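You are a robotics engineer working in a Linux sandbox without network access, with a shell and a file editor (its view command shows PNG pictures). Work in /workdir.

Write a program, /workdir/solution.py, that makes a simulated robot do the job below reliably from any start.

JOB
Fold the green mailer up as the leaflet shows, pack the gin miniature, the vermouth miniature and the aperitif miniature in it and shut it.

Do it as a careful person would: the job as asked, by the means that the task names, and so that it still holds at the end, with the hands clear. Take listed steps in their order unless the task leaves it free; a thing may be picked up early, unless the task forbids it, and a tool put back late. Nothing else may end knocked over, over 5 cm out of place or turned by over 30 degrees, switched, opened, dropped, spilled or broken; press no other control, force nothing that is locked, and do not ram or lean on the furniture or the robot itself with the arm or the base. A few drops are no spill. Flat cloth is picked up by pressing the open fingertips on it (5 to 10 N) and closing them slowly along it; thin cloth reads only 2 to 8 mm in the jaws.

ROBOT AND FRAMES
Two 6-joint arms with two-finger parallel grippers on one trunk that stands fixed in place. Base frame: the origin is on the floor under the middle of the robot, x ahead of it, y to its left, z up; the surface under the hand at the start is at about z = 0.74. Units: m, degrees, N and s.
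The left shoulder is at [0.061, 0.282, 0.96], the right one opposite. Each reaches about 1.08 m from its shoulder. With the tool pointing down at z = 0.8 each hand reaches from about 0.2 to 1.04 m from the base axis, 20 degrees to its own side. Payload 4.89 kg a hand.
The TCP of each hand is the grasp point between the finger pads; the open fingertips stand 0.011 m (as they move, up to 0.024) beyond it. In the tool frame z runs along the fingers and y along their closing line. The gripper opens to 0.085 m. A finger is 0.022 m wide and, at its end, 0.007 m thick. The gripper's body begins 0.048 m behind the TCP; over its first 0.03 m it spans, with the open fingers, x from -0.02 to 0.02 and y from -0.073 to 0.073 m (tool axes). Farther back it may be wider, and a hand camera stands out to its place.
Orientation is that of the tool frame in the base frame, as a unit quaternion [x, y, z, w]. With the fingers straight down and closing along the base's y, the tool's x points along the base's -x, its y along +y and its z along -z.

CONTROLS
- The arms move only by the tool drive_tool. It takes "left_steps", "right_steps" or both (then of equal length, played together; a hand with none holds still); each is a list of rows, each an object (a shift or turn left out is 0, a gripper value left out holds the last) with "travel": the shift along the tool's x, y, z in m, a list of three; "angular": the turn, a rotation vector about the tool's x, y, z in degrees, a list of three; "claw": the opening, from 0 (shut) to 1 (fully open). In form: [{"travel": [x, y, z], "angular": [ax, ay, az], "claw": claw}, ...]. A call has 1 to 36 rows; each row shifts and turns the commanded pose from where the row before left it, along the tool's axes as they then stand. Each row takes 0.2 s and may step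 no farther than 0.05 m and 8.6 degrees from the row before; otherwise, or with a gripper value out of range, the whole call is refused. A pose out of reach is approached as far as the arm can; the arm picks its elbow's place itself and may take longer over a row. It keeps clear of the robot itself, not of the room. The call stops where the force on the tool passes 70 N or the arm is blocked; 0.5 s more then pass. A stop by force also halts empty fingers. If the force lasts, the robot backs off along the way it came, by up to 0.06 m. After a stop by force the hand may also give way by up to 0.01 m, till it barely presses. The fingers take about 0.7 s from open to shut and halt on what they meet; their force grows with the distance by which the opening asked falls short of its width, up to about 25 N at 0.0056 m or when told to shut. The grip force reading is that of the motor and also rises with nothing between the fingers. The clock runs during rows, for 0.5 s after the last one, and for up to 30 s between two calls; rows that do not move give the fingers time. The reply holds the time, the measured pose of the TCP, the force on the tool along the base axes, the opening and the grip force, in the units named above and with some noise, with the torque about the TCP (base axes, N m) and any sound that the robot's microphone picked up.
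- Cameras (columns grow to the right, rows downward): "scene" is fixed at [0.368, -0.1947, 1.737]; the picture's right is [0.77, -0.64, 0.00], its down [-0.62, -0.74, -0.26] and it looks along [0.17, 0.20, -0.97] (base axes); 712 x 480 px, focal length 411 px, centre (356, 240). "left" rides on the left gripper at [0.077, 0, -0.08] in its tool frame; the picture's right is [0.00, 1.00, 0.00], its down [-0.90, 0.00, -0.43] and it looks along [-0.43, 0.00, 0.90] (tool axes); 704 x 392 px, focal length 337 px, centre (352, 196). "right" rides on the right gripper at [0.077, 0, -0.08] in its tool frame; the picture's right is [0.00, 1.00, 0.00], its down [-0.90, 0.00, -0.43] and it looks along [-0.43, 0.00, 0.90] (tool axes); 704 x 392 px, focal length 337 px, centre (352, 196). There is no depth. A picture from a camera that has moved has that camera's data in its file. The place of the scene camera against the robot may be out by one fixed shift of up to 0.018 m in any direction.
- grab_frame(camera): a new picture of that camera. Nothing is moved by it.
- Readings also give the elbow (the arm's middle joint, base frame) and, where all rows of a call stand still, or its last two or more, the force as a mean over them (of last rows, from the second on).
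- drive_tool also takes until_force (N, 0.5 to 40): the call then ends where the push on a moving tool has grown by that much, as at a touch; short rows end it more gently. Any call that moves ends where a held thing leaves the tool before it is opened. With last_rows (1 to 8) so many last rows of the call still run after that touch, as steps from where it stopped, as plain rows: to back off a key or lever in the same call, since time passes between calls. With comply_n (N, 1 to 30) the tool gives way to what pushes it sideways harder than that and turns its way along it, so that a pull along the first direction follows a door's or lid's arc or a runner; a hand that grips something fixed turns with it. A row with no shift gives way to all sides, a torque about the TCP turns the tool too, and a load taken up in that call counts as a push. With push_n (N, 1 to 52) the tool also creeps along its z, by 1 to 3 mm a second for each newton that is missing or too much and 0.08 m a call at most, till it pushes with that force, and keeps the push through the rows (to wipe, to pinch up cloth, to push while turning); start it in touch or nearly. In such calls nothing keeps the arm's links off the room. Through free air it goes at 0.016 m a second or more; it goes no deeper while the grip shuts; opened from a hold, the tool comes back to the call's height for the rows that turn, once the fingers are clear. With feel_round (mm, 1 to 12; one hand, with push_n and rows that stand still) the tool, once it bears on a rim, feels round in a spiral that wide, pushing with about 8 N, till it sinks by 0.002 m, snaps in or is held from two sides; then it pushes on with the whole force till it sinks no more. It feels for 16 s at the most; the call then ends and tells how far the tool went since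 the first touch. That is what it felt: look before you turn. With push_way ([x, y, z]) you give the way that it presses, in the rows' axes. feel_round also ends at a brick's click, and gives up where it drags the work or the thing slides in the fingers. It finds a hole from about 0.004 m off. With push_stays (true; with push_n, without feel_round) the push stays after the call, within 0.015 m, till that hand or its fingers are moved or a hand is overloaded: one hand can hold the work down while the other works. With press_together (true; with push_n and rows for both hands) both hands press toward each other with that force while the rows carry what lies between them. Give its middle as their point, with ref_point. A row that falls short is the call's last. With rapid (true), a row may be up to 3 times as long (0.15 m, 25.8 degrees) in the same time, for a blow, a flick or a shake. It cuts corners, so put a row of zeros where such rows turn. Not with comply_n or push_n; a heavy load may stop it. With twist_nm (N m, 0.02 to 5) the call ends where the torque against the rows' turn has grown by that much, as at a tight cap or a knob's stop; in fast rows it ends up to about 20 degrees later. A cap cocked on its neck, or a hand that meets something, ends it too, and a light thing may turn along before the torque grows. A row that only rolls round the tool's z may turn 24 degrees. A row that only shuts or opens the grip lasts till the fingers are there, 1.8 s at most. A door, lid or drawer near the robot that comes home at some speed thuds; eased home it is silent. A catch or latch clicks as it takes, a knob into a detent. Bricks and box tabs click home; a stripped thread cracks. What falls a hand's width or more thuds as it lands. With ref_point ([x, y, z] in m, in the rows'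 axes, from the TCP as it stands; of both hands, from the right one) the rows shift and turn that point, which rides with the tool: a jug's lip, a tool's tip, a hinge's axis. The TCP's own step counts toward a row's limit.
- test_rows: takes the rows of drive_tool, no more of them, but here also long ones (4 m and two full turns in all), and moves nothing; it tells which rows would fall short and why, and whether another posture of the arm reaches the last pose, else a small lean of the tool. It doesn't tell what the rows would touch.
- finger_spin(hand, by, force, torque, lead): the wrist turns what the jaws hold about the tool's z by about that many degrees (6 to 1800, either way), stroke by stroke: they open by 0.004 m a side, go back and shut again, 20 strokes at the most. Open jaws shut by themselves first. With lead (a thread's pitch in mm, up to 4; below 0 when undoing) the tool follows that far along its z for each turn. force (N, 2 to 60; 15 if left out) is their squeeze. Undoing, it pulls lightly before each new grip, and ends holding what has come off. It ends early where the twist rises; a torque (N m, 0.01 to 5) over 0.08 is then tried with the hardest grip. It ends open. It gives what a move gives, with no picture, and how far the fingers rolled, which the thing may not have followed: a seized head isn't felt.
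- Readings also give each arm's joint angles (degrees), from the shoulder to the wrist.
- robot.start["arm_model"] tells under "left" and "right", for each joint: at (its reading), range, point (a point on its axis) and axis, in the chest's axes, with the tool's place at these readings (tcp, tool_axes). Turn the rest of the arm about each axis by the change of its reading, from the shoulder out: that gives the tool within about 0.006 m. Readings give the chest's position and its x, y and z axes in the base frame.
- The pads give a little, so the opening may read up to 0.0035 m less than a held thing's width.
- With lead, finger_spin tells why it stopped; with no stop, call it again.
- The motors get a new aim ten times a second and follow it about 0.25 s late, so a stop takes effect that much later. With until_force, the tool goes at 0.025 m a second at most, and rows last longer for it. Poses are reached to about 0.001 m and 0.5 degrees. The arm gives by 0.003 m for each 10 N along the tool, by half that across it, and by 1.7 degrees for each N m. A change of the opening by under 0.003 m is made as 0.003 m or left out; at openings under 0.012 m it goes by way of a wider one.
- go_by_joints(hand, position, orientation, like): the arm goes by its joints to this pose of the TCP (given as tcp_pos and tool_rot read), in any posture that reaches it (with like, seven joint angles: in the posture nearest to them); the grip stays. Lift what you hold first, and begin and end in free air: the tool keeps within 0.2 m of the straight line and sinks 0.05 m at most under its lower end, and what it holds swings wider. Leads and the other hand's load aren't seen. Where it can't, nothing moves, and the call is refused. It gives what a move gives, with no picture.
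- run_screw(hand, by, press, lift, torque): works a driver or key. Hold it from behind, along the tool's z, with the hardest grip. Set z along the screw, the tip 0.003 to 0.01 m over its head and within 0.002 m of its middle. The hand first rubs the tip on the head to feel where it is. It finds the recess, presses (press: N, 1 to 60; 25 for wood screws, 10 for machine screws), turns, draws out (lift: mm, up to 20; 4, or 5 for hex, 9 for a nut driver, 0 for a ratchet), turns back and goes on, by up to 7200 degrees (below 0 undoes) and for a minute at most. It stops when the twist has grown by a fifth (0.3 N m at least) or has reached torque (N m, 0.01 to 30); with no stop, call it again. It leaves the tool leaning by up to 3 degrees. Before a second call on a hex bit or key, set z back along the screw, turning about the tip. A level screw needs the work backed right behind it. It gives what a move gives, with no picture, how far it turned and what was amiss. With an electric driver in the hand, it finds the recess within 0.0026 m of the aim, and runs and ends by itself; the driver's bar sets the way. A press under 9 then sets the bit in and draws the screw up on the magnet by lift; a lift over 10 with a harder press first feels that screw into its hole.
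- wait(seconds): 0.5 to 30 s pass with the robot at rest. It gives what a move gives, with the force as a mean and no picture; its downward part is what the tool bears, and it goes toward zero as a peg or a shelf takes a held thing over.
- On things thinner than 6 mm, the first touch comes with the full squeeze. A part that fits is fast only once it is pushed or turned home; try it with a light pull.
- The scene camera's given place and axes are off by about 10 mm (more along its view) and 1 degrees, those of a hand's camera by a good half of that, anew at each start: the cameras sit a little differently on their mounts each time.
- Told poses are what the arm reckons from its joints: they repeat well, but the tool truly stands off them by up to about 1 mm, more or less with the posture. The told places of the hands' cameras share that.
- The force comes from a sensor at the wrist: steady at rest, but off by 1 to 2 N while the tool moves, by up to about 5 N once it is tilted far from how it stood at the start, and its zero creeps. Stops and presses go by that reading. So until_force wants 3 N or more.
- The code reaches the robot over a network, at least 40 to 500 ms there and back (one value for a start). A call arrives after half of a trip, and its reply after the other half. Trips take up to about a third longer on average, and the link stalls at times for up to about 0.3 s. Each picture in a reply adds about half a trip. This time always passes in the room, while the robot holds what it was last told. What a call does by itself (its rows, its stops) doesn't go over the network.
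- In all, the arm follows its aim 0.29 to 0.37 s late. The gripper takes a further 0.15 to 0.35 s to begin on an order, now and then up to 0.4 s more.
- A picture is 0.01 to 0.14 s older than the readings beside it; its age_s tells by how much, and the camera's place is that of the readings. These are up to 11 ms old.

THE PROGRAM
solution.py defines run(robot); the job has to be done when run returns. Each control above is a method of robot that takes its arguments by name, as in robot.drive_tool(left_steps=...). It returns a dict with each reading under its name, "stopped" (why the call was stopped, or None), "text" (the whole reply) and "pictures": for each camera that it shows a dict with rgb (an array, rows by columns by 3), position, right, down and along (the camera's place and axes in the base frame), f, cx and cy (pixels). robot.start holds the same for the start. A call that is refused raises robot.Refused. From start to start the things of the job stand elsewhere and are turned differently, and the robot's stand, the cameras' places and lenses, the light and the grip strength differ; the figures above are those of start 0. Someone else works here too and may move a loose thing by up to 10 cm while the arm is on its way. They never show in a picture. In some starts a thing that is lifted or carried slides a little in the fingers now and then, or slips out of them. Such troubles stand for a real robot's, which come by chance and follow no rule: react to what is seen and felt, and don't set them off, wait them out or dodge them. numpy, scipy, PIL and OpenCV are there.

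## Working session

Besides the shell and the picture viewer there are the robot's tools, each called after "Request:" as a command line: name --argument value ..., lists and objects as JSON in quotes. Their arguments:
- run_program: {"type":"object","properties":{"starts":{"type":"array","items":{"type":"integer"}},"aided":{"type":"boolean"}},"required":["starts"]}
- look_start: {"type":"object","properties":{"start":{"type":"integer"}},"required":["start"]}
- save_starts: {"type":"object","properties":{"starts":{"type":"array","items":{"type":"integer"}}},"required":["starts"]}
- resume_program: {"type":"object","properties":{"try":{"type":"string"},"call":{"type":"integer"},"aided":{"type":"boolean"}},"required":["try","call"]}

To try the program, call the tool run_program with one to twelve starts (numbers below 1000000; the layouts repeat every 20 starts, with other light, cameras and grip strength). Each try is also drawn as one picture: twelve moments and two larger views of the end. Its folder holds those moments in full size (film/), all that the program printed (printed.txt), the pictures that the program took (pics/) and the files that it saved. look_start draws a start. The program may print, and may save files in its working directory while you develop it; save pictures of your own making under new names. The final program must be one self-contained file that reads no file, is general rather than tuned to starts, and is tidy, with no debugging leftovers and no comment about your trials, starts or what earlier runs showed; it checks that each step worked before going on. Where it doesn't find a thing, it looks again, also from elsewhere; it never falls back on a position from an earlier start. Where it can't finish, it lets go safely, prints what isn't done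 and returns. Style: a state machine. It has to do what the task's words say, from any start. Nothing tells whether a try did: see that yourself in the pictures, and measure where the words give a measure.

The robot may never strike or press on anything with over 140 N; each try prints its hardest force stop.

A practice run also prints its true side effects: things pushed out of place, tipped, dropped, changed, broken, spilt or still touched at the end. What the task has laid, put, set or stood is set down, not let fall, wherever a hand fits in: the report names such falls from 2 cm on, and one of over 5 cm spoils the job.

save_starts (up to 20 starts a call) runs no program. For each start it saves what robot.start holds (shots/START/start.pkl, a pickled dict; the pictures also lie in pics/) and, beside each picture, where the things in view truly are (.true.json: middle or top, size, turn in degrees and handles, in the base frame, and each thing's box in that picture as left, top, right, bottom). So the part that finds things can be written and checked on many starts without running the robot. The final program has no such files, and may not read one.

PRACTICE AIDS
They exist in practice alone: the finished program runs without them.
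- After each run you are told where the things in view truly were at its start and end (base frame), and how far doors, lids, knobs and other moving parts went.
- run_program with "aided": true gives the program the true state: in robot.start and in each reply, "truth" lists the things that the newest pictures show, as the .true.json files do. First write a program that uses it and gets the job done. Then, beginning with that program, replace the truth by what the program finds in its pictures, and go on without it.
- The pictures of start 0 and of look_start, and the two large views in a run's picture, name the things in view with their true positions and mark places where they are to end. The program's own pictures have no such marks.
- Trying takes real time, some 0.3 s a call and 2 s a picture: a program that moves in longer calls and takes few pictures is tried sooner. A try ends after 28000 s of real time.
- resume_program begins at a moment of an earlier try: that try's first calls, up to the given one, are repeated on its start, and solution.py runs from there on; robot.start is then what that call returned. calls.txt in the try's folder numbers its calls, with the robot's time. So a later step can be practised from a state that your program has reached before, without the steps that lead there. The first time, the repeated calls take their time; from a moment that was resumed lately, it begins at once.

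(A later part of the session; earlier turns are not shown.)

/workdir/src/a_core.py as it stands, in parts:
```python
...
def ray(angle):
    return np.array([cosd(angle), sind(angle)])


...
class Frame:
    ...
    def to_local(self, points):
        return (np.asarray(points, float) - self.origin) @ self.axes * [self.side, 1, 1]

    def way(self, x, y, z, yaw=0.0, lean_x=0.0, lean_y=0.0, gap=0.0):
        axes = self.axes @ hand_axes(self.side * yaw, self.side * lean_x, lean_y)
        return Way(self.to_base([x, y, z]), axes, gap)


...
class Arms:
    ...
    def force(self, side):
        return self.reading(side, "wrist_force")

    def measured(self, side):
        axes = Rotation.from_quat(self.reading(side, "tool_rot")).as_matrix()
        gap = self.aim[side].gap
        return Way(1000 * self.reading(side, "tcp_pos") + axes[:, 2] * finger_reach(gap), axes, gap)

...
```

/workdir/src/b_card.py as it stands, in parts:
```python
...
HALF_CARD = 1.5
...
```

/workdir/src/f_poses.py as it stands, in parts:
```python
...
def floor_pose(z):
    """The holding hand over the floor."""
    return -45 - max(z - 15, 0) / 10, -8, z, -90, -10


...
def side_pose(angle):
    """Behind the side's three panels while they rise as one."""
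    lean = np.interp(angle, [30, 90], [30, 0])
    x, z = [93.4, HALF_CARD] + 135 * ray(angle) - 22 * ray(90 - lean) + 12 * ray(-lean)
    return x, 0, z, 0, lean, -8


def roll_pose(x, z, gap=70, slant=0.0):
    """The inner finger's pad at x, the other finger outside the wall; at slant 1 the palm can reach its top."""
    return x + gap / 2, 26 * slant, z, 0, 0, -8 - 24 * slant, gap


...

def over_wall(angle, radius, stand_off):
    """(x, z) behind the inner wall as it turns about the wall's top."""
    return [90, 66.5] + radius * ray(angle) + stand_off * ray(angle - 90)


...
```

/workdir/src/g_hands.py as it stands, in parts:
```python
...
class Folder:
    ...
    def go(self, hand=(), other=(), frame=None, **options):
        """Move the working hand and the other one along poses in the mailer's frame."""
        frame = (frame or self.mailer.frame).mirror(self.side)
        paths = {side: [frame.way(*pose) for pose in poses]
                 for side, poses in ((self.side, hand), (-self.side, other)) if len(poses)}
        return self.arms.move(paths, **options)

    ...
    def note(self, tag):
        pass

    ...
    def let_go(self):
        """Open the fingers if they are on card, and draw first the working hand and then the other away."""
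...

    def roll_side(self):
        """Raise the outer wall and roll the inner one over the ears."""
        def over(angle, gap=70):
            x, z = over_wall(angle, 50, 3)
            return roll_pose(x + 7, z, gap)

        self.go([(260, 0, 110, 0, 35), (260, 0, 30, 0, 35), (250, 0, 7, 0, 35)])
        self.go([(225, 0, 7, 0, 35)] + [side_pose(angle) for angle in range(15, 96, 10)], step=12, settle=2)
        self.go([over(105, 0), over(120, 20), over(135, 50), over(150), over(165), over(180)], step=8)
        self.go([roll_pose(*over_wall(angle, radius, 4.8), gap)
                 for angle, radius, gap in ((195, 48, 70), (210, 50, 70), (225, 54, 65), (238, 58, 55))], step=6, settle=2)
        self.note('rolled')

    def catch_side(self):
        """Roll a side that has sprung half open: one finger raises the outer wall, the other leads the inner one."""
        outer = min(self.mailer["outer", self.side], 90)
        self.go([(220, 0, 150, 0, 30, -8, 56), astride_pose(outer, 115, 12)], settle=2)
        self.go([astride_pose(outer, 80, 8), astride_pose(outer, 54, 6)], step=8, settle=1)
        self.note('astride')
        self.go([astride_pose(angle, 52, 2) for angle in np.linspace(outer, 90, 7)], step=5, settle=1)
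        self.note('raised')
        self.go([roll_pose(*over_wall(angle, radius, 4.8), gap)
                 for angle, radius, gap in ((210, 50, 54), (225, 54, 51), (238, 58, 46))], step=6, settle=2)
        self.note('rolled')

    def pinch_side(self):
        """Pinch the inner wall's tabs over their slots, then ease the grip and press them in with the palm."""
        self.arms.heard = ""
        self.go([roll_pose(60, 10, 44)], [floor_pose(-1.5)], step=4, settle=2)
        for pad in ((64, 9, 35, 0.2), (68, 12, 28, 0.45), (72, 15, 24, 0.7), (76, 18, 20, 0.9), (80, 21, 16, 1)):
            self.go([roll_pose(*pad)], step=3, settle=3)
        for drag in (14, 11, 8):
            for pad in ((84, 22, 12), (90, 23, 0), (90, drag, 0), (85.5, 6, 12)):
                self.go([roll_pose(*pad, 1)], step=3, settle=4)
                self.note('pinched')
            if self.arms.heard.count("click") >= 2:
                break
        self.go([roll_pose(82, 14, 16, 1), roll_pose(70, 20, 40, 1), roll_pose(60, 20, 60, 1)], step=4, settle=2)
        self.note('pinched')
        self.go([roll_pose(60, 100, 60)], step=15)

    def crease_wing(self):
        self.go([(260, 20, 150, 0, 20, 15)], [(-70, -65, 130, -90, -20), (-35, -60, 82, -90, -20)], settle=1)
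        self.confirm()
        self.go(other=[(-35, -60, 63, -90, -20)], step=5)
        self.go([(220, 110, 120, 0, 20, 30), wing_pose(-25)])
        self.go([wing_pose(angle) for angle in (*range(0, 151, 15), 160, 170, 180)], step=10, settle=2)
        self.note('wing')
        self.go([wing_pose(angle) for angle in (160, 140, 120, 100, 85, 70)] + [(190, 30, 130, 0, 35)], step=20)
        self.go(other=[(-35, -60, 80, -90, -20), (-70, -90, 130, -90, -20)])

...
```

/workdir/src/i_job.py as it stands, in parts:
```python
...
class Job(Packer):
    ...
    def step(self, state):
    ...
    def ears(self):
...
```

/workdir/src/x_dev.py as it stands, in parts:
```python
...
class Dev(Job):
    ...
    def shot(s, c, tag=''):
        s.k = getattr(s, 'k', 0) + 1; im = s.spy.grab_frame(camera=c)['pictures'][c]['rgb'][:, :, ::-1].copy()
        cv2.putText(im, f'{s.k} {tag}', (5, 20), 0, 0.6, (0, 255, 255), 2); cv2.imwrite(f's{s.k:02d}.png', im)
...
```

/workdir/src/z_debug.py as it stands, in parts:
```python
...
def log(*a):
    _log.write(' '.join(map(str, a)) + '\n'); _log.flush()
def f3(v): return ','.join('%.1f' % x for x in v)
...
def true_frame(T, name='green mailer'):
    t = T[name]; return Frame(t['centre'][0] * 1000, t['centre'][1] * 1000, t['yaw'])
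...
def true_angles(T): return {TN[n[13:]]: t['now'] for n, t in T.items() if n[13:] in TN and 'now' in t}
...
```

Request:
run_program --starts '[25,29,30,31,32,34]' --aided true

```text
start 25: the program ran to its end; ended at 924 s after 360 calls; force stops 0; side effects: none; picture: runs/080_start25/film.png
truly, at the start (base frame, m): green mailer middle [0.582, 0.004, 0.741], turned -102.0 degrees; gin miniature middle [0.496, 0.274, 0.75], turned -17.0 degrees; green mailer inside top [0.586, 0.003, 0.743], turned -102.0 degrees; vermouth miniature middle [0.692, 0.24, 0.75], turned 105.0 degrees; aperitif miniature middle [0.79, -0.258, 0.75], turned -114.0 degrees; green mailer right back ear middle [0.646, -0.129, 0.741], turned to 0.0 degrees (shut 90.0, open 0.0); green mailer right inner wall middle [0.541, -0.189, 0.741], turned to 0.0 degrees (shut 90.0, open 0.0); green mailer right wall top middle [0.548, -0.155, 0.741], turned to 0.0 degrees (shut 90.0, open 0.0); green mailer right outer wall middle [0.556, -0.12, 0.741], turned to 0.0 degrees (shut 90.0, open 0.0); green mailer right lid wing middle [0.738, -0.138, 0.741], turned to 0.0 degrees (shut 90.0, open 0.0); green mailer left inner wall middle [0.623, 0.196, 0.741], turned to -0.0 degrees (shut 90.0, open 0.0); green mailer left wall top middle [0.616, 0.162, 0.742], turned to -0.0 degrees (shut 90.0, open 0.0); green mailer back wall middle [0.672, -0.016, 0.741], turned to 0.0 degrees (shut 90.0, open 0.0); green mailer left outer wall middle [0.608, 0.127, 0.742], turned to 0.0 degrees (shut 90.0, open 0.0); green mailer right front ear middle [0.47, -0.091, 0.742], turned to -0.0 degrees (shut 90.0, open 0.0); green mailer left front ear middle [0.518, 0.136, 0.742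], turned to -0.0 degrees (shut 90.0, open 0.0)
truly, at the end (base frame, m): green mailer left wall top middle [0.57, 0.089, 0.807], turned to 88.7 degrees (shut 90.0, open 0.0); green mailer right wall top middle [0.575, -0.092, 0.807], turned to 85.6 degrees (shut 90.0, open 0.0); green mailer left outer wall middle [0.57, 0.092, 0.774], turned to 89.6 degrees (shut 90.0, open 0.0); green mailer right outer wall middle [0.575, -0.095, 0.774], turned to 89.6 degrees (shut 90.0, open 0.0); green mailer left lid wing middle [0.572, 0.08, 0.78], turned to 90.7 degrees (shut 90.0, open 0.0); green mailer left inner wall middle [0.571, 0.085, 0.775], turned to 90.7 degrees (shut 90.0, open 0.0); green mailer right lid wing middle [0.576, -0.084, 0.78], turned to 89.8 degrees (shut 90.0, open 0.0); green mailer right inner wall middle [0.575, -0.088, 0.775], turned to 93.7 degrees (shut 90.0, open 0.0); green mailer lid middle [0.573, -0.002, 0.804], turned to 91.5 degrees (shut 90.0, open 0.0); green mailer back wall middle [0.631, 0.0, 0.774], turned to 90.8 degrees (shut 90.0, open 0.0); green mailer front wall middle [0.514, -0.003, 0.774], turned to 89.6 degrees (shut 90.0, open 0.0); copper tray middle [0.595, 0.495, 0.751], turned -90.0 degrees
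truly, parts that move: green mailer right back ear turns from 90 (shut) to 0 (open) degrees: 0 at the start, -27.8 to 156.9 on the way, 89.5 at the end; green mailer right inner wall turns from 90 (shut) to 0 (open) degrees: 0 at the start, 0 to 110.4 on the way, 93.7 at the end; green mailer right wall top turns from 90 (shut) to 0 (open) degrees: 0 at the start, 0 to 97.9 on the way, 85.6 at the end; green mailer right outer wall turns from 90 (shut) to 0 (open) degrees: 0 at the start, 0 to 90 on the way, 89.6 at the end; green mailer right lid wing turns from 90 (shut) to 0 (open) degrees: 0 at the start, 0 to 170.3 on the way, 89.8 at the end; green mailer left inner wall turns from 90 (shut) to 0 (open) degrees: -0 at the start, -0 to 109.8 on the way, 90.7 at the end; green mailer left wall top turns from 90 (shut) to 0 (open) degrees: -0 at the start, -0 to 99.5 on the way, 88.7 at the end; green mailer back wall turns from 90 (shut) to 0 (open) degrees: 0 at the start, 0 to 148.1 on the way, 90.8 at the end

start 29: the program ran to its end; ended at 786 s after 334 calls; force stops 0; side effects: none; picture: runs/080_start29/film.png
truly, at the start (base frame, m): green mailer middle [0.551, 0.015, 0.741], turned -80.0 degrees; gin miniature middle [0.777, 0.257, 0.75], turned 93.0 degrees; green mailer inside top [0.555, 0.016, 0.743], turned -80.0 degrees; vermouth miniature middle [0.693, 0.346, 0.75], turned -60.0 degrees; aperitif miniature middle [0.698, -0.203, 0.75], turned -96.0 degrees; green mailer right wall top middle [0.578, -0.144, 0.741], turned to 0.0 degrees (shut 90.0, open 0.0); green mailer right inner wall middle [0.584, -0.179, 0.741], turned to 0.0 degrees (shut 90.0, open 0.0); green mailer right outer wall middle [0.572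, -0.109, 0.741], turned to -0.0 degrees (shut 90.0, open 0.0); green mailer right back ear middle [0.659, -0.084, 0.741], turned to 0.0 degrees (shut 90.0, open 0.0); green mailer right front ear middle [0.482, -0.115, 0.741], turned to -0.0 degrees (shut 90.0, open 0.0); green mailer left inner wall middle [0.517, 0.21, 0.741], turned to 0.0 degrees (shut 90.0, open 0.0); green mailer left wall top middle [0.523, 0.175, 0.741], turned to 0.0 degrees (shut 90.0, open 0.0); green mailer right lid wing middle [0.748, -0.059, 0.741], turned to 0.0 degrees (shut 90.0, open 0.0); green mailer back wall middle [0.641, 0.031, 0.741], turned to -0.0 degrees (shut 90.0, open 0.0); green mailer front wall middle [0.461, 0.0, 0.741], turned to 0.0 degrees (shut 90.0, open 0.0); green mailer left back ear middle [0.62, 0.145, 0.741], turned to 0.0 degrees (shut 90.0, open 0.0)
truly, at the end (base frame, m): green mailer left wall top middle [0.572, 0.089, 0.806], turned to 91.9 degrees (shut 90.0, open 0.0); green mailer right wall top middle [0.577, -0.091, 0.807], turned to 86.6 degrees (shut 90.0, open 0.0); green mailer left outer wall middle [0.572, 0.093, 0.774], turned to 89.6 degrees (shut 90.0, open 0.0); green mailer right outer wall middle [0.577, -0.094, 0.774], turned to 89.6 degrees (shut 90.0, open 0.0); green mailer left lid wing middle [0.574, 0.081, 0.78], turned to 89.6 degrees (shut 90.0, open 0.0); green mailer left inner wall middle [0.573, 0.085, 0.774], turned to 87.5 degrees (shut 90.0, open 0.0); green mailer right lid wing middle [0.578, -0.083, 0.78], turned to 89.5 degrees (shut 90.0, open 0.0); green mailer right inner wall middle [0.577, -0.087, 0.775], turned to 92.8 degrees (shut 90.0, open 0.0); green mailer lid middle [0.575, -0.001, 0.804], turned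 to 91.5 degrees (shut 90.0, open 0.0); green mailer back wall middle [0.633, 0.001, 0.774], turned to 90.8 degrees (shut 90.0, open 0.0); green mailer tuck flap middle [0.518, -0.002, 0.773], turned to 88.1 degrees (shut 90.0, open 0.0); green mailer front wall middle [0.515, -0.002, 0.774], turned to 89.6 degrees (shut 90.0, open 0.0); copper tray middle [0.595, 0.595, 0.751], turned -90.0 degrees
truly, parts that move: green mailer right wall top turns from 90 (shut) to 0 (open) degrees: 0 at the start, 0 to 98 on the way, 86.6 at the end; green mailer right inner wall turns from 90 (shut) to 0 (open) degrees: 0 at the start, 0 to 109.9 on the way, 92.8 at the end; green mailer right outer wall turns from 90 (shut) to 0 (open) degrees: -0 at the start, -0 to 90 on the way, 89.6 at the end; green mailer right back ear turns from 90 (shut) to 0 (open) degrees: 0 at the start, -27.6 to 157.7 on the way, 89.5 at the end; green mailer right front ear turns from 90 (shut) to 0 (open) degrees: -0 at the start, -27 to 163.6 on the way, 89.5 at the end; green mailer left inner wall turns from 90 (shut) to 0 (open) degrees: 0 at the start, 0 to 106.4 on the way, 87.5 at the end; green mailer left wall top turns from 90 (shut) to 0 (open) degrees: 0 at the start, 0 to 99.3 on the way, 91.9 at the end; green mailer right lid wing turns from 90 (shut) to 0 (open) degrees: 0 at the start, 0 to 171 on the way, 89.5 at the end

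start 30: the program ran to its end; ended at 774 s after 338 calls; force stops 0; side effects: none; picture: runs/080_start30/film.png
truly, at the start (base frame, m): green mailer middle [0.58, 0.09, 0.741], turned -96.0 degrees; gin miniature middle [0.565, 0.43, 0.75], turned -80.0 degrees; green mailer inside top [0.584, 0.09, 0.743], turned -96.0 degrees; vermouth miniature middle [0.791, 0.345, 0.75], turned 176.0 degrees; aperitif miniature middle [0.692, -0.217, 0.75], turned -70.0 degrees; copper tray middle [0.595, 0.645, 0.751], turned -90.0 degrees; green mailer right inner wall middle [0.559, -0.106, 0.741], turned to 0.0 degrees (shut 90.0, open 0.0); green mailer right wall top middle [0.562, -0.071, 0.741], turned to 0.0 degrees (shut 90.0, open 0.0); green mailer left inner wall middle [0.602, 0.286, 0.741], turned to 0.0 degrees (shut 90.0, open 0.0); green mailer right outer wall middle [0.566, -0.035, 0.741], turned to -0.0 degrees (shut 90.0, open 0.0); green mailer right front ear middle [0.478, -0.015, 0.741], turned to -0.0 degrees (shut 90.0, open 0.0); green mailer right back ear middle [0.657, -0.035, 0.741], turned to 0.0 degrees (shut 90.0, open 0.0); green mailer left wall top middle [0.598, 0.251, 0.741], turned to 0.0 degrees (shut 90.0, open 0.0); green mailer left outer wall middle [0.594, 0.215, 0.741], turned to -0.0 degrees (shut 90.0, open 0.0); green mailer right lid wing middle [0.749, -0.035, 0.741], turned to 0.0 degrees (shut 90.0, open 0.0); green mailer front wall middle [0.489, 0.1, 0.741], turned to 0.0 degrees (shut 90.0, open 0.0)
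truly, at the end (base frame, m): green mailer right wall top middle [0.573, -0.045, 0.807], turned to 86.2 degrees (shut 90.0, open 0.0); green mailer left wall top middle [0.566, 0.135, 0.807], turned to 85.8 degrees (shut 90.0, open 0.0); green mailer right outer wall middle [0.573, -0.048, 0.774], turned to 89.6 degrees (shut 90.0, open 0.0); green mailer left outer wall middle [0.566, 0.139, 0.774], turned to 89.6 degrees (shut 90.0, open 0.0); green mailer right lid wing middle [0.573, -0.036, 0.78], turned to 91.0 degrees (shut 90.0, open 0.0); green mailer right inner wall middle [0.572, -0.041, 0.775], turned to 93.1 degrees (shut 90.0, open 0.0); green mailer left lid wing middle [0.567, 0.127, 0.78], turned to 90.5 degrees (shut 90.0, open 0.0); green mailer left inner wall middle [0.566, 0.132, 0.775], turned to 93.5 degrees (shut 90.0, open 0.0); green mailer lid middle [0.57, 0.045, 0.804], turned to 91.5 degrees (shut 90.0, open 0.0); green mailer front wall middle [0.51, 0.043, 0.774], turned to 89.6 degrees (shut 90.0, open 0.0); green mailer back wall middle [0.628, 0.047, 0.774], turned to 90.8 degrees (shut 90.0, open 0.0); copper tray middle [0.595, 0.645, 0.751], turned -90.0 degrees
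truly, parts that move: green mailer right inner wall turns from 90 (shut) to 0 (open) degrees: 0 at the start, 0 to 109.1 on the way, 93.1 at the end; green mailer right wall top turns from 90 (shut) to 0 (open) degrees: 0 at the start, 0 to 98.1 on the way, 86.2 at the end; green mailer left inner wall turns from 90 (shut) to 0 (open) degrees: 0 at the start, 0 to 110.2 on the way, 93.5 at the end; green mailer right outer wall turns from 90 (shut) to 0 (open) degrees: -0 at the start, -0 to 90.1 on the way, 89.6 at the end; green mailer right front ear turns from 90 (shut) to 0 (open) degrees: -0 at the start, -28.9 to 164.6 on the way, 89.5 at the end; green mailer right back ear turns from 90 (shut) to 0 (open) degrees: 0 at the start, -27.8 to 159.1 on the way, 89.5 at the end; green mailer left wall top turns from 90 (shut) to 0 (open) degrees: 0 at the start, 0 to 98.4 on the way, 85.8 at the end; green mailer left outer wall turns from 90 (shut) to 0 (open) degrees: -0 at the start, -0.1 to 90 on the way, 89.6 at the end

start 31: the program ran to its end; ended at 856 s after 376 calls; force stops 1, the hardest at 70 N; side effects: none; picture: runs/080_start31/film.png
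truly, at the start (base frame, m): green mailer middle [0.548, 0.11, 0.742], turned -161.0 degrees; gin miniature middle [0.781, 0.408, 0.75], turned 16.0 degrees; green mailer inside top [0.549, 0.106, 0.743], turned -161.0 degrees; vermouth miniature middle [0.558, 0.327, 0.75], turned 172.0 degrees; aperitif miniature middle [0.505, -0.239, 0.75], turned 33.0 degrees; green mailer tuck flap middle [0.635, -0.143, 0.742], turned to 0.0 degrees (shut 90.0, open 0.0); green mailer lid middle [0.607, -0.062, 0.742], turned to -0.0 degrees (shut 90.0, open 0.0); green mailer left lid wing middle [0.708, -0.028, 0.742], turned to -0.0 degrees (shut 90.0, open 0.0); copper tray middle [0.595, 0.595, 0.751], turned -90.0 degrees; green mailer right lid wing middle [0.507, -0.097, 0.742], turned to 0.0 degrees (shut 90.0, open 0.0); green mailer back wall middle [0.578, 0.023, 0.742], turned to -0.1 degrees (shut 90.0, open 0.0); green mailer left back ear middle [0.687, 0.063, 0.742], turned to -0.0 degrees (shut 90.0, open 0.0); green mailer right back ear middle [0.468, -0.013, 0.742], turned to -0.0 degrees (shut 90.0, open 0.0); green mailer left front ear middle [0.629, 0.233, 0.742], turned to -0.0 degrees (shut 90.0, open 0.0); green mailer left outer wall middle [0.667, 0.151, 0.742], turned to -0.0 degrees (shut 90.0, open 0.0); green mailer front wall middle [0.518, 0.196, 0.742], turned to -0.0 degrees (shut 90.0, open 0.0)
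truly, at the end (base frame, m): green mailer left wall top middle [0.552, 0.079, 0.807], turned to 86.1 degrees (shut 90.0, open 0.0); green mailer right wall top middle [0.537, -0.101, 0.807], turned to 85.0 degrees (shut 90.0, open 0.0); green mailer left outer wall middle [0.552, 0.082, 0.774], turned to 89.6 degrees (shut 90.0, open 0.0); green mailer right outer wall middle [0.537, -0.104, 0.774], turned to 89.6 degrees (shut 90.0, open 0.0); green mailer left lid wing middle [0.552, 0.071, 0.78], turned to 90.3 degrees (shut 90.0, open 0.0); green mailer left inner wall middle [0.552, 0.075, 0.775], turned to 93.2 degrees (shut 90.0, open 0.0); green mailer right inner wall middle [0.537, -0.097, 0.775], turned to 94.4 degrees (shut 90.0, open 0.0); green mailer lid middle [0.545, -0.011, 0.804], turned to 91.5 degrees (shut 90.0, open 0.0); green mailer back wall middle [0.603, -0.016, 0.774], turned to 90.8 degrees (shut 90.0, open 0.0); green mailer front wall middle [0.485, -0.006, 0.774], turned to 89.6 degrees (shut 90.0, open 0.0); copper tray middle [0.595, 0.595, 0.751], turned -90.0 degrees
truly, parts that move: green mailer tuck flap turns from 90 (shut) to 0 (open) degrees: 0 at the start, 0 to 107.8 on the way, 88.1 at the end; green mailer lid turns from 90 (shut) to 0 (open) degrees: -0 at the start, -4.3 to 91.5 on the way, 91.5 at the end; green mailer left lid wing turns from 90 (shut) to 0 (open) degrees: -0 at the start, -0 to 171.6 on the way, 90.3 at the end; green mailer right lid wing turns from 90 (shut) to 0 (open) degrees: 0 at the start, 0 to 172 on the way, 91 at the end; green mailer back wall turns from 90 (shut) to 0 (open) degrees: -0.1 at the start, -0.1 to 148 on the way, 90.8 at the end; green mailer left back ear turns from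 90 (shut) to 0 (open) degrees: -0 at the start, -27.8 to 160.2 on the way, 89.5 at the end; green mailer right back ear turns from 90 (shut) to 0 (open) degrees: -0 at the start, -27.8 to 159.2 on the way, 89.5 at the end; green mailer left front ear turns from 90 (shut) to 0 (open) degrees: -0 at the start, -29.4 to 163.3 on the way, 89.5 at the end

start 32: the program ran to its end; ended at 855 s after 372 calls; force stops 1, the hardest at 70 N; side effects: none; picture: runs/080_start32/film.png
truly, at the start (base frame, m): green mailer middle [0.477, 0.023, 0.742], turned -103.0 degrees; gin miniature middle [0.665, 0.218, 0.75], turned -118.0 degrees; green mailer inside top [0.481, 0.022, 0.743], turned -103.0 degrees; vermouth miniature middle [0.55, 0.343, 0.75], turned -86.0 degrees; aperitif miniature middle [0.662, -0.169, 0.752], turned -109.0 degrees; green mailer right back ear middle [0.539, -0.111, 0.742], turned to -0.0 degrees (shut 90.0, open 0.0); green mailer right lid wing middle [0.63, -0.122, 0.741], turned to -0.0 degrees (shut 90.0, open 0.0); green mailer right wall top middle [0.44, -0.135, 0.742], turned to -0.0 degrees (shut 90.0, open 0.0); green mailer right outer wall middle [0.449, -0.1, 0.742], turned to -0.0 degrees (shut 90.0, open 0.0); green mailer right inner wall middle [0.433, -0.17, 0.742], turned to -0.0 degrees (shut 90.0, open 0.0); green mailer left inner wall middle [0.521, 0.215, 0.742], turned to -0.0 degrees (shut 90.0, open 0.0); green mailer back wall middle [0.566, 0.002, 0.742], turned to 0.0 degrees (shut 90.0, open 0.0); green mailer lid middle [0.654, -0.018, 0.742], turned to -0.0 degrees (shut 90.0, open 0.0); green mailer left wall top middle [0.513, 0.18, 0.742], turned to -0.0 degrees (shut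 90.0, open 0.0); green mailer left back ear middle [0.591, 0.116, 0.742], turned to -0.0 degrees (shut 90.0, open 0.0); copper tray middle [0.545, 0.545, 0.751], turned -90.0 degrees
truly, at the end (base frame, m): green mailer right wall top middle [0.53, -0.105, 0.807], turned to 85.9 degrees (shut 90.0, open 0.0); green mailer left wall top middle [0.543, 0.075, 0.807], turned to 84.9 degrees (shut 90.0, open 0.0); green mailer right outer wall middle [0.529, -0.108, 0.774], turned to 89.6 degrees (shut 90.0, open 0.0); green mailer left outer wall middle [0.543, 0.079, 0.774], turned to 89.6 degrees (shut 90.0, open 0.0); green mailer right lid wing middle [0.531, -0.096, 0.78], turned to 91.0 degrees (shut 90.0, open 0.0); green mailer right inner wall middle [0.53, -0.101, 0.775], turned to 93.4 degrees (shut 90.0, open 0.0); green mailer left lid wing middle [0.543, 0.067, 0.78], turned to 90.4 degrees (shut 90.0, open 0.0); green mailer left inner wall middle [0.542, 0.071, 0.775], turned to 94.5 degrees (shut 90.0, open 0.0); green mailer lid middle [0.537, -0.015, 0.804], turned to 91.5 degrees (shut 90.0, open 0.0); green mailer back wall middle [0.595, -0.019, 0.774], turned to 90.8 degrees (shut 90.0, open 0.0); green mailer front wall middle [0.477, -0.01, 0.774], turned to 89.6 degrees (shut 90.0, open 0.0); copper tray middle [0.545, 0.545, 0.751], turned -90.0 degrees
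truly, parts that move: green mailer right back ear turns from 90 (shut) to 0 (open) degrees: -0 at the start, -27.8 to 159.7 on the way, 89.5 at the end; green mailer right lid wing turns from 90 (shut) to 0 (open) degrees: -0 at the start, -0 to 172 on the way, 91 at the end; green mailer right wall top turns from 90 (shut) to 0 (open) degrees: -0 at the start, -0 to 99.3 on the way, 85.9 at the end; green mailer right outer wall turns from 90 (shut) to 0 (open) degrees: -0 at the start, -0 to 90.4 on the way, 89.6 at the end; green mailer right inner wall turns from 90 (shut) to 0 (open) degrees: -0 at the start, -0 to 109.9 on the way, 93.4 at the end; green mailer left inner wall turns from 90 (shut) to 0 (open) degrees: -0 at the start, -0 to 110.4 on the way, 94.5 at the end; green mailer back wall turns from 90 (shut) to 0 (open) degrees: 0 at the start, 0 to 148.1 on the way, 90.8 at the end; green mailer lid turns from 90 (shut) to 0 (open) degrees: -0 at the start, -3.8 to 91.5 on the way, 91.5 at the end

start 34: the program ran to its end; ended at 947 s after 418 calls; force stops 0; side effects: none; picture: runs/080_start34/film.png
truly, at the start (base frame, m): green mailer middle [0.608, -0.11, 0.741], turned -99.0 degrees; gin miniature middle [0.562, 0.218, 0.75], turned 164.0 degrees; green mailer inside top [0.612, -0.11, 0.743], turned -99.0 degrees; vermouth miniature middle [0.79, 0.145, 0.75], turned -162.0 degrees; aperitif miniature middle [0.681, -0.36, 0.75], turned -81.0 degrees; green mailer right wall top middle [0.583, -0.27, 0.741], turned to 0.0 degrees (shut 90.0, open 0.0); green mailer right outer wall middle [0.588, -0.234, 0.741], turned to -0.0 degrees (shut 90.0, open 0.0); green mailer right inner wall middle [0.577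, -0.304, 0.741], turned to 0.0 degrees (shut 90.0, open 0.0); green mailer right front ear middle [0.501, -0.21, 0.741], turned to -0.0 degrees (shut 90.0, open 0.0); green mailer right back ear middle [0.679, -0.239, 0.741], turned to 0.0 degrees (shut 90.0, open 0.0); green mailer front wall middle [0.518, -0.095, 0.741], turned to 0.0 degrees (shut 90.0, open 0.0); green mailer back wall middle [0.699, -0.124, 0.741], turned to -0.0 degrees (shut 90.0, open 0.0); green mailer right lid wing middle [0.771, -0.243, 0.741], turned to 0.0 degrees (shut 90.0, open 0.0); green mailer lid middle [0.787, -0.139, 0.741], turned to -0.0 degrees (shut 90.0, open 0.0); green mailer left inner wall middle [0.639, 0.085, 0.741], turned to 0.0 degrees (shut 90.0, open 0.0); green mailer left front ear middle [0.538, 0.019, 0.741], turned to -0.0 degrees (shut 90.0, open 0.0)
truly, at the end (base frame, m): green mailer middle [0.622, 0.0, 0.741], turned -88.0 degrees; green mailer right wall top middle [0.624, -0.09, 0.807], turned to 84.4 degrees (shut 90.0, open 0.0); green mailer left wall top middle [0.619, 0.09, 0.807], turned to 86.4 degrees (shut 90.0, open 0.0); green mailer right outer wall middle [0.624, -0.094, 0.774], turned to 89.6 degrees (shut 90.0, open 0.0); green mailer left outer wall middle [0.619, 0.093, 0.774], turned to 89.6 degrees (shut 90.0, open 0.0); green mailer right lid wing middle [0.625, -0.082, 0.78], turned to 90.1 degrees (shut 90.0, open 0.0); green mailer right inner wall middle [0.624, -0.086, 0.775], turned to 94.9 degrees (shut 90.0, open 0.0); green mailer left lid wing middle [0.62, 0.082, 0.78], turned to 89.1 degrees (shut 90.0, open 0.0); green mailer left inner wall middle [0.619, 0.086, 0.775], turned to 92.9 degrees (shut 90.0, open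 0.0); copper tray middle [0.645, 0.445, 0.751], turned -90.0 degrees; green mailer lid middle [0.622, 0.0, 0.804], turned to 91.5 degrees (shut 90.0, open 0.0); green mailer front wall middle [0.562, -0.002, 0.774], turned to 89.6 degrees (shut 90.0, open 0.0); green mailer back wall middle [0.68, 0.002, 0.774], turned to 90.8 degrees (shut 90.0, open 0.0)
truly, parts that move: green mailer right wall top turns from 90 (shut) to 0 (open) degrees: 0 at the start, 0 to 98.1 on the way, 84.4 at the end; green mailer right outer wall turns from 90 (shut) to 0 (open) degrees: -0 at the start, -0 to 90 on the way, 89.6 at the end; green mailer right inner wall turns from 90 (shut) to 0 (open) degrees: 0 at the start, -0.1 to 110.1 on the way, 94.9 at the end; green mailer right front ear turns from 90 (shut) to 0 (open) degrees: -0 at the start, -28.2 to 164.3 on the way, 89.5 at the end; green mailer right back ear turns from 90 (shut) to 0 (open) degrees: 0 at the start, -27.8 to 157.3 on the way, 89.5 at the end; green mailer front wall turns from 90 (shut) to 0 (open) degrees: 0 at the start, 0 to 148.5 on the way, 89.6 at the end; green mailer back wall turns from 90 (shut) to 0 (open) degrees: -0 at the start, -0 to 148 on the way, 90.8 at the end; green mailer right lid wing turns from 90 (shut) to 0 (open) degrees: 0 at the start, 0 to 171.7 on the way, 90.1 at the end
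```

```bash
cd /workdir; for d in runs/080_*; do echo "== $d"; grep -E 'Setback|POOR|DEFEAT|CRASH|END|->' $d/log.txt | cut -c1-200; done
```

```text
== runs/080_start25
END done t=922 {'lay the blank square': 2}
== runs/080_start29
END done t=784 {}
== runs/080_start30
END done t=773 {}
== runs/080_start31
Setback while rolling the sides in: stopped in row 3 (left hand): the force on the tool passed its limit at 70 N (the readings are from after the stop); the commanded pose is now the measured one
END done t=855 {'roll the right side in': 2}
== runs/080_start32
Setback while rolling the sides in: stopped in row 3 (left hand): the force on the tool passed its limit at 70 N (the readings are from after the stop); the commanded pose is now the measured one
END done t=855 {'roll the right side in': 2}
== runs/080_start34
Setback while laying the blank square: the vermouth miniature is not under the hand
    vermouth->808,60,196
END done t=947 {'move the vermouth miniature out of the way': 2, 'lay the blank square': 5}
```

```bash
cd /workdir && grep -B7 -A4 Setback runs/080_start31/log.txt | cut -c1-170; grep -B3 -A3 Setback runs/080_start32/log.txt | cut -c1-170; grep -h -A1 'pinched.*w1[12].*click' runs/080_*/log.txt | grep 'w1[12]' | cut -c1-170
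```

```text
  #162 lifted 5.4 r 234.1,-2.2,29.2 F 5.3,1.2,0.5 | l -45.0,-7.5,3.9 F -2.6,-4.6,21.6 rI=10 rO=3 rT=10 
  #163 first r 234.1,-2.3,29.2 F 5.4,1.2,0.6 | l -45.1,-7.3,3.9 F -2.6,-4.6,21.4  
  #164 let go r 243.4,-2.3,0.7 F -0.5,0.2,0.0 | l -45.1,-7.3,3.9 F -2.0,-4.6,21.6 rI=1 rO=1 rT=1 
  #165 second r 190.4,-2.5,80.3 F 1.3,-0.2,-0.5 | l -45.1,-7.1,3.8 F -2.4,-4.3,21.4 rI=15 rO=15 rT=43 
  #166 left r 256.8,-2.1,110.0 F -0.5,-0.3,0.0 | l -45.1,-7.1,3.8 F -2.6,-4.2,21.0 rI=-0 
#171 sides 552,1,-89 rT=16 || err -0.3,0.5,0.1 rT=17  
  #179 rolled r 84.3,-2.8,20.6 F -0.1,0.4,0.9 w55 | l -45.1,-7.1,4.0 F -0.2,-4.3,21.9 rBE=89 rFE=89 rI=84 rO=88 rT=65 
Setback while rolling the sides in: stopped in row 3 (left hand): the force on the tool passed its limit at 70 N (the readings are from after the stop); the commanded pos
  #185 at r 88.1,22.3,20.3 F 2.5,0.8,0.9 w17 | l -45.6,-6.6,4.9 F -1.7,-1.0,2.4 rI=98 rO=89 rT=74 
#195 sides 545,-10,-93 rI=57 rO=50 rT=42 || err -0.5,0.6,-0.1 rBE=87 rFE=86 rI=53 rO=51 rT=46  
  #201 astride r 113.5,0.4,55.8 F -0.2,-0.1,0.3 w56 | l -45.5,-5.8,4.2 F -1.8,-4.1,18.5 rI=58 rO=53 rT=53 
  #202 raised r 69.4,0.4,52.4 F 1.1,0.7,0.4 w56 | l -45.4,-5.7,4.2 F -1.9,-4.2,19.1 rBE=89 rFE=89 rI=61 rO=88 
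  #165 left r 257.1,-0.3,109.7 F -0.3,-0.1,-0.5 | l -45.4,-6.2,4.1 F -2.8,-3.4,23.4 rI=2 
#170 sides 536,2,-88 rI=3 rT=16 || err -1.4,0.6,0.7 rO=0 rT=17  
  #178 rolled r 83.9,-1.2,19.2 F -0.9,0.4,2.3 w55 | l -45.5,-6.2,4.5 F -2.0,-3.9,21.9 B=87 rBE=90 rFE=90 rI=48 rO=90 rT=99 
Setback while rolling the sides in: stopped in row 3 (left hand): the force on the tool passed its limit at 70 N (the readings are from after the stop); the commanded pos
  #181 at r 83.5,7.4,9.5 F 1.1,0.8,3.7 w29 | l -45.9,-5.9,5.0 F -0.8,-0.2,0.3 rI=71 rT=91 
#191 sides 531,-17,-94 rI=51 rO=53 rT=39 || err -1.5,1.2,0.3 lBE=79 rBE=87 rFE=86 rI=34 rO=51 rT=57  
  #197 astride r 109.5,-1.6,57.1 F 0.4,0.1,0.4 w56 | l -43.8,-7.2,4.5 F -2.1,-4.1,18.3 rI=40 rO=53 rT=70 
  #202 pinched r 92.1,24.4,11.2 F -0.2,-1.8,16.0 w12 | l -44.5,-7.6,4.0 F 1.3,0.7,10.4 rI=94 rT=86 heard: click, click
  #247 pinched l 89.8,24.1,11.1 F -2.7,-6.4,14.4 w12 | r -47.3,-6.8,3.3 F -1.6,1.9,11.9 F=89 lI=90 lT=89 heard: click, click
  #174 pinched r 91.5,24.6,11.5 F -0.2,-4.5,15.8 w12 | l -44.6,-5.5,3.3 F -0.1,0.6,8.6 B=88 rI=93 rT=87 heard: click, click
  #220 pinched l 88.9,26.6,10.8 F 0.8,-4.0,14.7 w12 | r -47.2,-7.2,4.0 F -0.6,2.8,12.3 lI=87 lT=92 heard: click, click
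  #174 pinched r 91.4,25.3,12.2 F -0.1,-3.6,14.8 w12 | l -44.7,-6.8,4.6 F 0.1,-0.2,16.0 rI=93 rT=86 heard: click, click
  #223 pinched l 91.4,25.7,12.4 F -0.1,-5.4,16.5 w12 | r -44.3,-6.4,4.1 F 2.4,1.9,12.2 lI=94 lT=87 heard: click, click
  #214 pinched r 90.5,24.1,12.8 F -1.5,-3.7,17.6 w12 | l -45.1,-5.4,4.3 F -1.9,4.8,11.6 rI=94 rT=86 heard: click, click
  #263 pinched l 91.1,25.0,11.9 F -0.6,-4.3,15.9 w12 | r -44.8,-6.0,4.8 F 2.5,1.1,15.1 lI=94 lT=86 heard: click, click
  #210 pinched r 90.3,26.1,11.9 F -1.4,-2.6,13.9 w12 | l -43.9,-5.3,4.5 F 0.2,4.1,14.3 rI=94 rT=86 heard: click, click
  #259 pinched l 90.0,25.2,12.4 F -0.3,-6.0,14.8 w12 | r -43.8,-6.5,4.2 F 1.3,1.0,13.0 lI=95 lT=86 heard: click, click
  #257 pinched r 91.2,26.0,12.1 F -1.8,-1.7,12.3 w12 | l -44.3,-5.5,3.5 F 1.0,3.5,10.4 rI=95 rT=84 heard: click, click
  #305 pinched l 90.6,25.5,11.7 F -0.9,-1.3,11.3 w12 | r -45.5,-6.2,3.7 F -0.5,2.0,13.2 lI=93 lT=86 heard: click, click
```

```bash
cd /workdir && ls runs/080_start32; sed -n 176,184p runs/080_start32/calls.txt | cut -c1-330; sed -n 183,187p runs/080_start31/calls.txt | cut -c1-330; grep -n -i "stop" runs/080_start32/printed.txt | head -5 | cut -c1-300
```

```text
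calls.txt
film
film.png
log.txt
pics
printed.txt
saved.pkl
sets.pkl
solution.py
176 431.6 s drive_tool
177 434.4 s drive_tool
178 437.6 s drive_tool
179 439.1 s drive_tool
180 440.9 s drive_tool
181 442.0 s drive_tool
182 444.7 s drive_tool
183 446.6 s drive_tool
184 450.6 s drive_tool
183 443.6 s drive_tool
184 445.4 s drive_tool
185 446.5 s drive_tool
186 448.3 s drive_tool
187 450.3 s drive_tool
```

```bash
cd /workdir && cat > /tmp/e.py <<'E'

def experiment(J):
    s = J; s.side = 1; F = s.mailer.frame; a = s.arms
    a.aim[1] = F.way(*roll_pose(64, 9, 35, 0.2)); a.aim[-1] = F.way(*floor_pose(-1.5))
    def nt(tag):
        A = true_angles(s.spy.T); t = true_frame(s.spy.T)
        log(tag, f3(F.to_local(a.measured(1).tip)), 'F', f3(a.force(1) @ F.axes), '| L', f3(F.to_local(a.measured(-1).tip)), 'F', f3(a.force(-1) @ F.axes), 'O%.1f T%.1f I%.1f' % (A['outer', 1], A['top', 1], A['inner', 1]), f3(F.to_local(t.origin)[:2]), '%.1f' % (t.yaw - F.yaw), a.heard)
    nt('start')
    for pad in ((68, 12, 28, 0.45), (72, 15, 24, 0.7), (76, 18, 20, 0.9), (80, 21, 16, 1)):
        try: s.go([roll_pose(*pad)], step=3, settle=3)
        except Setback as e: log(a.reply['text'][:900]); nt('stop'); s.shot('left'); s.shot('scene'); s.let_go(); nt('let go'); return
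        nt(pad)
E
dev/mk -e /tmp/e.py 080_start32 170
```

```text
(no output)
```

Request:
resume_program --try "080_start32" --call 180 --aided true

```text
start 32: the program ran to its end; ended at 452 s after 6 calls; force stops 0; side effects: kit box is still touched; kit box right inner is still touched; kit box right side is still touched; picture: runs/081_start32/film.png
truly, at the start (base frame, m): green mailer middle [0.477, 0.023, 0.742], turned -103.0 degrees; gin miniature middle [0.665, 0.218, 0.75], turned -118.0 degrees; green mailer inside top [0.481, 0.022, 0.743], turned -103.0 degrees; vermouth miniature middle [0.55, 0.343, 0.75], turned -86.0 degrees; aperitif miniature middle [0.662, -0.169, 0.752], turned -109.0 degrees; green mailer right back ear middle [0.539, -0.111, 0.742], turned to -0.0 degrees (shut 90.0, open 0.0); green mailer right lid wing middle [0.63, -0.122, 0.741], turned to -0.0 degrees (shut 90.0, open 0.0); green mailer right wall top middle [0.44, -0.135, 0.742], turned to -0.0 degrees (shut 90.0, open 0.0); green mailer right outer wall middle [0.449, -0.1, 0.742], turned to -0.0 degrees (shut 90.0, open 0.0); green mailer right inner wall middle [0.433, -0.17, 0.742], turned to -0.0 degrees (shut 90.0, open 0.0); green mailer left inner wall middle [0.521, 0.215, 0.742], turned to -0.0 degrees (shut 90.0, open 0.0); green mailer back wall middle [0.566, 0.002, 0.742], turned to 0.0 degrees (shut 90.0, open 0.0); green mailer lid middle [0.654, -0.018, 0.742], turned to -0.0 degrees (shut 90.0, open 0.0); green mailer left wall top middle [0.513, 0.18, 0.742], turned to -0.0 degrees (shut 90.0, open 0.0); green mailer left back ear middle [0.591, 0.116, 0.742], turned to -0.0 degrees (shut 90.0, open 0.0);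 copper tray middle [0.545, 0.545, 0.751], turned -90.0 degrees
truly, at the end (base frame, m): green mailer middle [0.539, 0.001, 0.741], turned -86.0 degrees; gin miniature middle [0.731, 0.26, 0.75], turned 90.0 degrees; green mailer inside top [0.543, 0.002, 0.743], turned -86.0 degrees; vermouth miniature middle [0.55, 0.343, 0.75], turned -86.0 degrees; aperitif miniature middle [0.674, -0.26, 0.75], turned -90.0 degrees; green mailer right inner wall middle [0.544, -0.081, 0.777], turned to 98.6 degrees (shut 90.0, open 0.0); green mailer right outer wall middle [0.545, -0.092, 0.774], turned to 89.3 degrees (shut 90.0, open 0.0); green mailer right wall top middle [0.545, -0.089, 0.808], turned to 73.7 degrees (shut 90.0, open 0.0); green mailer right front ear middle [0.511, -0.091, 0.774], turned to 89.5 degrees (shut 90.0, open 0.0); green mailer left back ear middle [0.568, 0.094, 0.774], turned to 87.2 degrees (shut 90.0, open 0.0); green mailer front wall middle [0.479, -0.002, 0.774], turned to 87.8 degrees (shut 90.0, open 0.0); green mailer back wall middle [0.6, 0.005, 0.774], turned to 86.6 degrees (shut 90.0, open 0.0); green mailer right lid wing middle [0.61, -0.101, 0.864], turned to 0.1 degrees (shut 90.0, open 0.0); green mailer lid middle [0.603, 0.005, 0.864], turned to 1.9 degrees (shut 90.0, open 0.0); green mailer left lid wing middle [0.597, 0.111, 0.864], turned to 0.0 degrees (shut 90.0, open 0.0); green mailer left inner wall middle [0.527, 0.198, 0.742], turned to -0.0 degrees (shut 90.0, open 0.0)
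truly, parts that move: green mailer right back ear turns from 90 (shut) to 0 (open) degrees: -0 at the start, -27.8 to 159.7 on the way, 89.5 at the end; green mailer right lid wing turns from 90 (shut) to 0 (open) degrees: -0 at the start, -0 to 0.2 on the way, 0.1 at the end; green mailer right wall top turns from 90 (shut) to 0 (open) degrees: -0 at the start, -0 to 99.3 on the way, 73.7 at the end; green mailer right outer wall turns from 90 (shut) to 0 (open) degrees: -0 at the start, -0 to 90.4 on the way, 89.3 at the end; green mailer right inner wall turns from 90 (shut) to 0 (open) degrees: -0 at the start, -0 to 106.4 on the way, 98.6 at the end; green mailer left inner wall turns from 90 (shut) to 0 (open) degrees: -0 at the start, -0 to -0 on the way, -0 at the end; green mailer back wall turns from 90 (shut) to 0 (open) degrees: 0 at the start, 0 to 148.1 on the way, 86.6 at the end; green mailer lid turns from 90 (shut) to 0 (open) degrees: -0 at the start, -0.1 to 15.4 on the way, 1.9 at the end
```

```bash
cd /workdir && dev/L
```

```text
start 83.1,3.3,8.0 F -2.0,-1.4,1.5 | L -45.4,-6.0,4.4 F -1.8,-3.3,15.4 O89.9 T98.7 I61.3 1.4,0.3 -0.7 
(68, 12, 28, 0.45) 83.2,9.4,11.0 F -1.4,-3.2,0.9 | L -45.0,-5.5,4.5 F 0.0,0.4,14.0 O89.7 T91.5 I71.3 1.4,0.3 0.3 
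(72, 15, 24, 0.7) 84.6,15.5,14.3 F -3.3,-4.4,1.5 | L -44.6,-5.2,4.7 F 0.7,1.5,13.9 O89.8 T84.3 I81.2 1.4,1.3 0.3 
(76, 18, 20, 0.9) 86.5,23.7,18.3 F 1.1,-0.9,-0.9 | L -45.4,-4.5,4.5 F -1.6,5.7,12.6 O89.7 T69.7 I106.4 1.5,3.3 2.3 
(80, 21, 16, 1) 87.8,26.1,21.0 F -1.8,-2.2,-0.9 | L -45.3,-4.6,4.5 F -1.3,5.3,12.8 O89.3 T73.7 I98.6 1.5,3.3 2.3 
```

```bash
cd /workdir && python3 - <<'E'
p='src/f_poses.py'; s=open(p).read()
a=s.index('def roll_pose('); b=s.index('def over_wall(')
s=s[:a]+'''def roll_pose(x, z, gap=70, lean=0, slant=1.0):
    """The inner finger's lowest corner at (x, z); at full slant the palm can bear on the wall's top."""
    x, z = [x, z + 5 * slant] + gap / 2 * ray(-lean)
    return x, 26 * slant, z, 0, lean, -8 - 24 * slant, gap


def astride_pose(angle, length, clearance, slant=0.0, gap=56):
    """The outer fingertip behind the outer wall, which is raised by angle, the other one over the inner wall."""
    lean = min(90 - angle, 42)
    outer_tip = [93.4, HALF_CARD] + length * ray(angle) + (HALF_CARD + clearance) * ray(angle - 90)
    return roll_pose(*(outer_tip - gap * ray(-lean)), gap, lean, slant)


'''+s[b:]
open(p,'w').write(s)
p='src/g_hands.py'; s=open(p).read()
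a=s.index('    def roll_side(self):'); b=s.index('    def crease_wing(self):')
s=s[:a]+'''    def roll_side(self):
        """Raise the outer wall and roll the inner one over the ears."""
        def over(angle, gap=70):
            x, z = over_wall(angle, 50, 3)
            return roll_pose(x + 7, z, gap, slant=min(angle / 75 - 1.4, 1))

        self.go([(260, 0, 110, 0, 35), (260, 0, 30, 0, 35), (250, 0, 7, 0, 35)])
        self.go([(225, 0, 7, 0, 35)] + [side_pose(angle) for angle in range(15, 96, 10)], step=12, settle=2)
        self.go([over(105, 0), over(120, 20), over(135, 50), over(150), over(165), over(180)], step=8)
        self.go([roll_pose(*over_wall(angle, radius, 4.8), gap)
                 for angle, radius, gap in ((195, 48, 70), (210, 50, 70), (225, 54, 65), (238, 58, 55))], step=6, settle=2)
        self.note('rolled')

    def catch_side(self):
        """Roll a side that has sprung half open: one finger raises the outer wall, the other leads the inner one."""
        outer = min(self.mailer["outer", self.side], 90)
        self.go([(220, 0, 150, 0, 30, -8, 56), astride_pose(outer, 115, 12)], settle=2)
        self.go([astride_pose(outer, 80, 8), astride_pose(outer, 54, 6)], step=8, settle=1)
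        self.note('astride')
        self.go([astride_pose(outer + share * (90 - outer), 52, 2, share) for share in np.linspace(0, 1, 7)], step=5, settle=1)
        self.note('raised')
        self.go([roll_pose(*over_wall(angle, radius, 4.8), gap)
                 for angle, radius, gap in ((210, 50, 54), (225, 54, 51), (238, 58, 46))], step=6, settle=2)
        self.note('rolled')

    def pinch_side(self):
        """Pinch the inner wall's tabs over their slots, then ease the grip and press them in with the palm."""
        self.arms.heard = ""
        self.go([roll_pose(60, 14, 44)], [floor_pose(-1.5)], step=4, settle=2)
        for pad in ((64, 13, 35), (68, 13, 28), (72, 14, 24), (76, 15, 20), (80, 16, 16)):
            self.go([roll_pose(*pad)], step=4, settle=3)
            self.note('pinch')
        for drag in (9, 6, 3):
            for pad in ((84, 17, 12), (90, 18, 0), (90, drag, 0), (85.5, -2, 12)):
                self.go([roll_pose(*pad)], step=3, settle=4)
                self.note('pinched')
            if self.arms.heard.count("click") >= 2:
                break
        self.go([roll_pose(84, 10, 14), roll_pose(70, 15, 40), roll_pose(60, 15, 60)], step=4, settle=2)
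        self.note('pinched')
        self.go([roll_pose(60, 100, 60, slant=0.3)], step=15)

'''+s[b:]
open(p,'w').write(s)
E
cat > /tmp/e.py <<'E'

def experiment(J):
    J.state = J.step('sides'); J.step(J.state)
E
dev/mk -e /tmp/e.py 080_start32 170
```

```text
(no output)
```

Request:
resume_program --try "080_start32" --call 170 --aided true

```text
start 32: the program ran to its end; ended at 468 s after 27 calls; force stops 0; side effects: none; picture: runs/082_start32/film.png
truly, at the start (base frame, m): green mailer middle [0.477, 0.023, 0.742], turned -103.0 degrees; gin miniature middle [0.665, 0.218, 0.75], turned -118.0 degrees; green mailer inside top [0.481, 0.022, 0.743], turned -103.0 degrees; vermouth miniature middle [0.55, 0.343, 0.75], turned -86.0 degrees; aperitif miniature middle [0.662, -0.169, 0.752], turned -109.0 degrees; green mailer right back ear middle [0.539, -0.111, 0.742], turned to -0.0 degrees (shut 90.0, open 0.0); green mailer right lid wing middle [0.63, -0.122, 0.741], turned to -0.0 degrees (shut 90.0, open 0.0); green mailer right wall top middle [0.44, -0.135, 0.742], turned to -0.0 degrees (shut 90.0, open 0.0); green mailer right outer wall middle [0.449, -0.1, 0.742], turned to -0.0 degrees (shut 90.0, open 0.0); green mailer right inner wall middle [0.433, -0.17, 0.742], turned to -0.0 degrees (shut 90.0, open 0.0); green mailer left inner wall middle [0.521, 0.215, 0.742], turned to -0.0 degrees (shut 90.0, open 0.0); green mailer back wall middle [0.566, 0.002, 0.742], turned to 0.0 degrees (shut 90.0, open 0.0); green mailer lid middle [0.654, -0.018, 0.742], turned to -0.0 degrees (shut 90.0, open 0.0); green mailer left wall top middle [0.513, 0.18, 0.742], turned to -0.0 degrees (shut 90.0, open 0.0);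 green mailer left back ear middle [0.591, 0.116, 0.742], turned to -0.0 degrees (shut 90.0, open 0.0); copper tray middle [0.545, 0.545, 0.751], turned -90.0 degrees
truly, at the end (base frame, m): green mailer middle [0.535, 0.001, 0.741], turned -88.0 degrees; gin miniature middle [0.731, 0.26, 0.75], turned 90.0 degrees; green mailer inside top [0.539, 0.001, 0.743], turned -88.0 degrees; vermouth miniature middle [0.55, 0.343, 0.75], turned -86.0 degrees; aperitif miniature middle [0.674, -0.26, 0.75], turned -90.0 degrees; green mailer left lid wing middle [0.594, 0.109, 0.864], turned to 0.0 degrees (shut 90.0, open 0.0); green mailer right lid wing middle [0.6, -0.103, 0.864], turned to 0.1 degrees (shut 90.0, open 0.0); green mailer right wall top middle [0.538, -0.089, 0.807], turned to 89.5 degrees (shut 90.0, open 0.0); green mailer left inner wall middle [0.53, 0.198, 0.742], turned to -0.0 degrees (shut 90.0, open 0.0); green mailer left wall top middle [0.531, 0.163, 0.742], turned to 0.1 degrees (shut 90.0, open 0.0); green mailer right outer wall middle [0.538, -0.092, 0.774], turned to 89.6 degrees (shut 90.0, open 0.0); green mailer right front ear middle [0.504, -0.09, 0.774], turned to 89.5 degrees (shut 90.0, open 0.0); green mailer right inner wall middle [0.538, -0.085, 0.775], turned to 89.9 degrees (shut 90.0, open 0.0); green mailer left back ear middle [0.567, 0.093, 0.774], turned to 87.1 degrees (shut 90.0, open 0.0); green mailer right back ear middle [0.572, -0.088, 0.774], turned to 89.5 degrees (shut 90.0, open 0.0); green mailer left front ear middle [0.499, 0.093, 0.774], turned to 84.4 degrees (shut 90.0, open 0.0)
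truly, parts that move: green mailer right back ear turns from 90 (shut) to 0 (open) degrees: -0 at the start, -27.8 to 159.7 on the way, 89.5 at the end; green mailer right lid wing turns from 90 (shut) to 0 (open) degrees: -0 at the start, -0 to 0.2 on the way, 0.1 at the end; green mailer right wall top turns from 90 (shut) to 0 (open) degrees: -0 at the start, -0 to 98.2 on the way, 89.5 at the end; green mailer right outer wall turns from 90 (shut) to 0 (open) degrees: -0 at the start, -0 to 90.4 on the way, 89.6 at the end; green mailer right inner wall turns from 90 (shut) to 0 (open) degrees: -0 at the start, -0 to 110.4 on the way, 89.9 at the end; green mailer left inner wall turns from 90 (shut) to 0 (open) degrees: -0 at the start, -0 to -0 on the way, -0 at the end; green mailer back wall turns from 90 (shut) to 0 (open) degrees: 0 at the start, 0 to 148.1 on the way, 87.7 at the end; green mailer lid turns from 90 (shut) to 0 (open) degrees: -0 at the start, -0.1 to 15.4 on the way, 2 at the end
```

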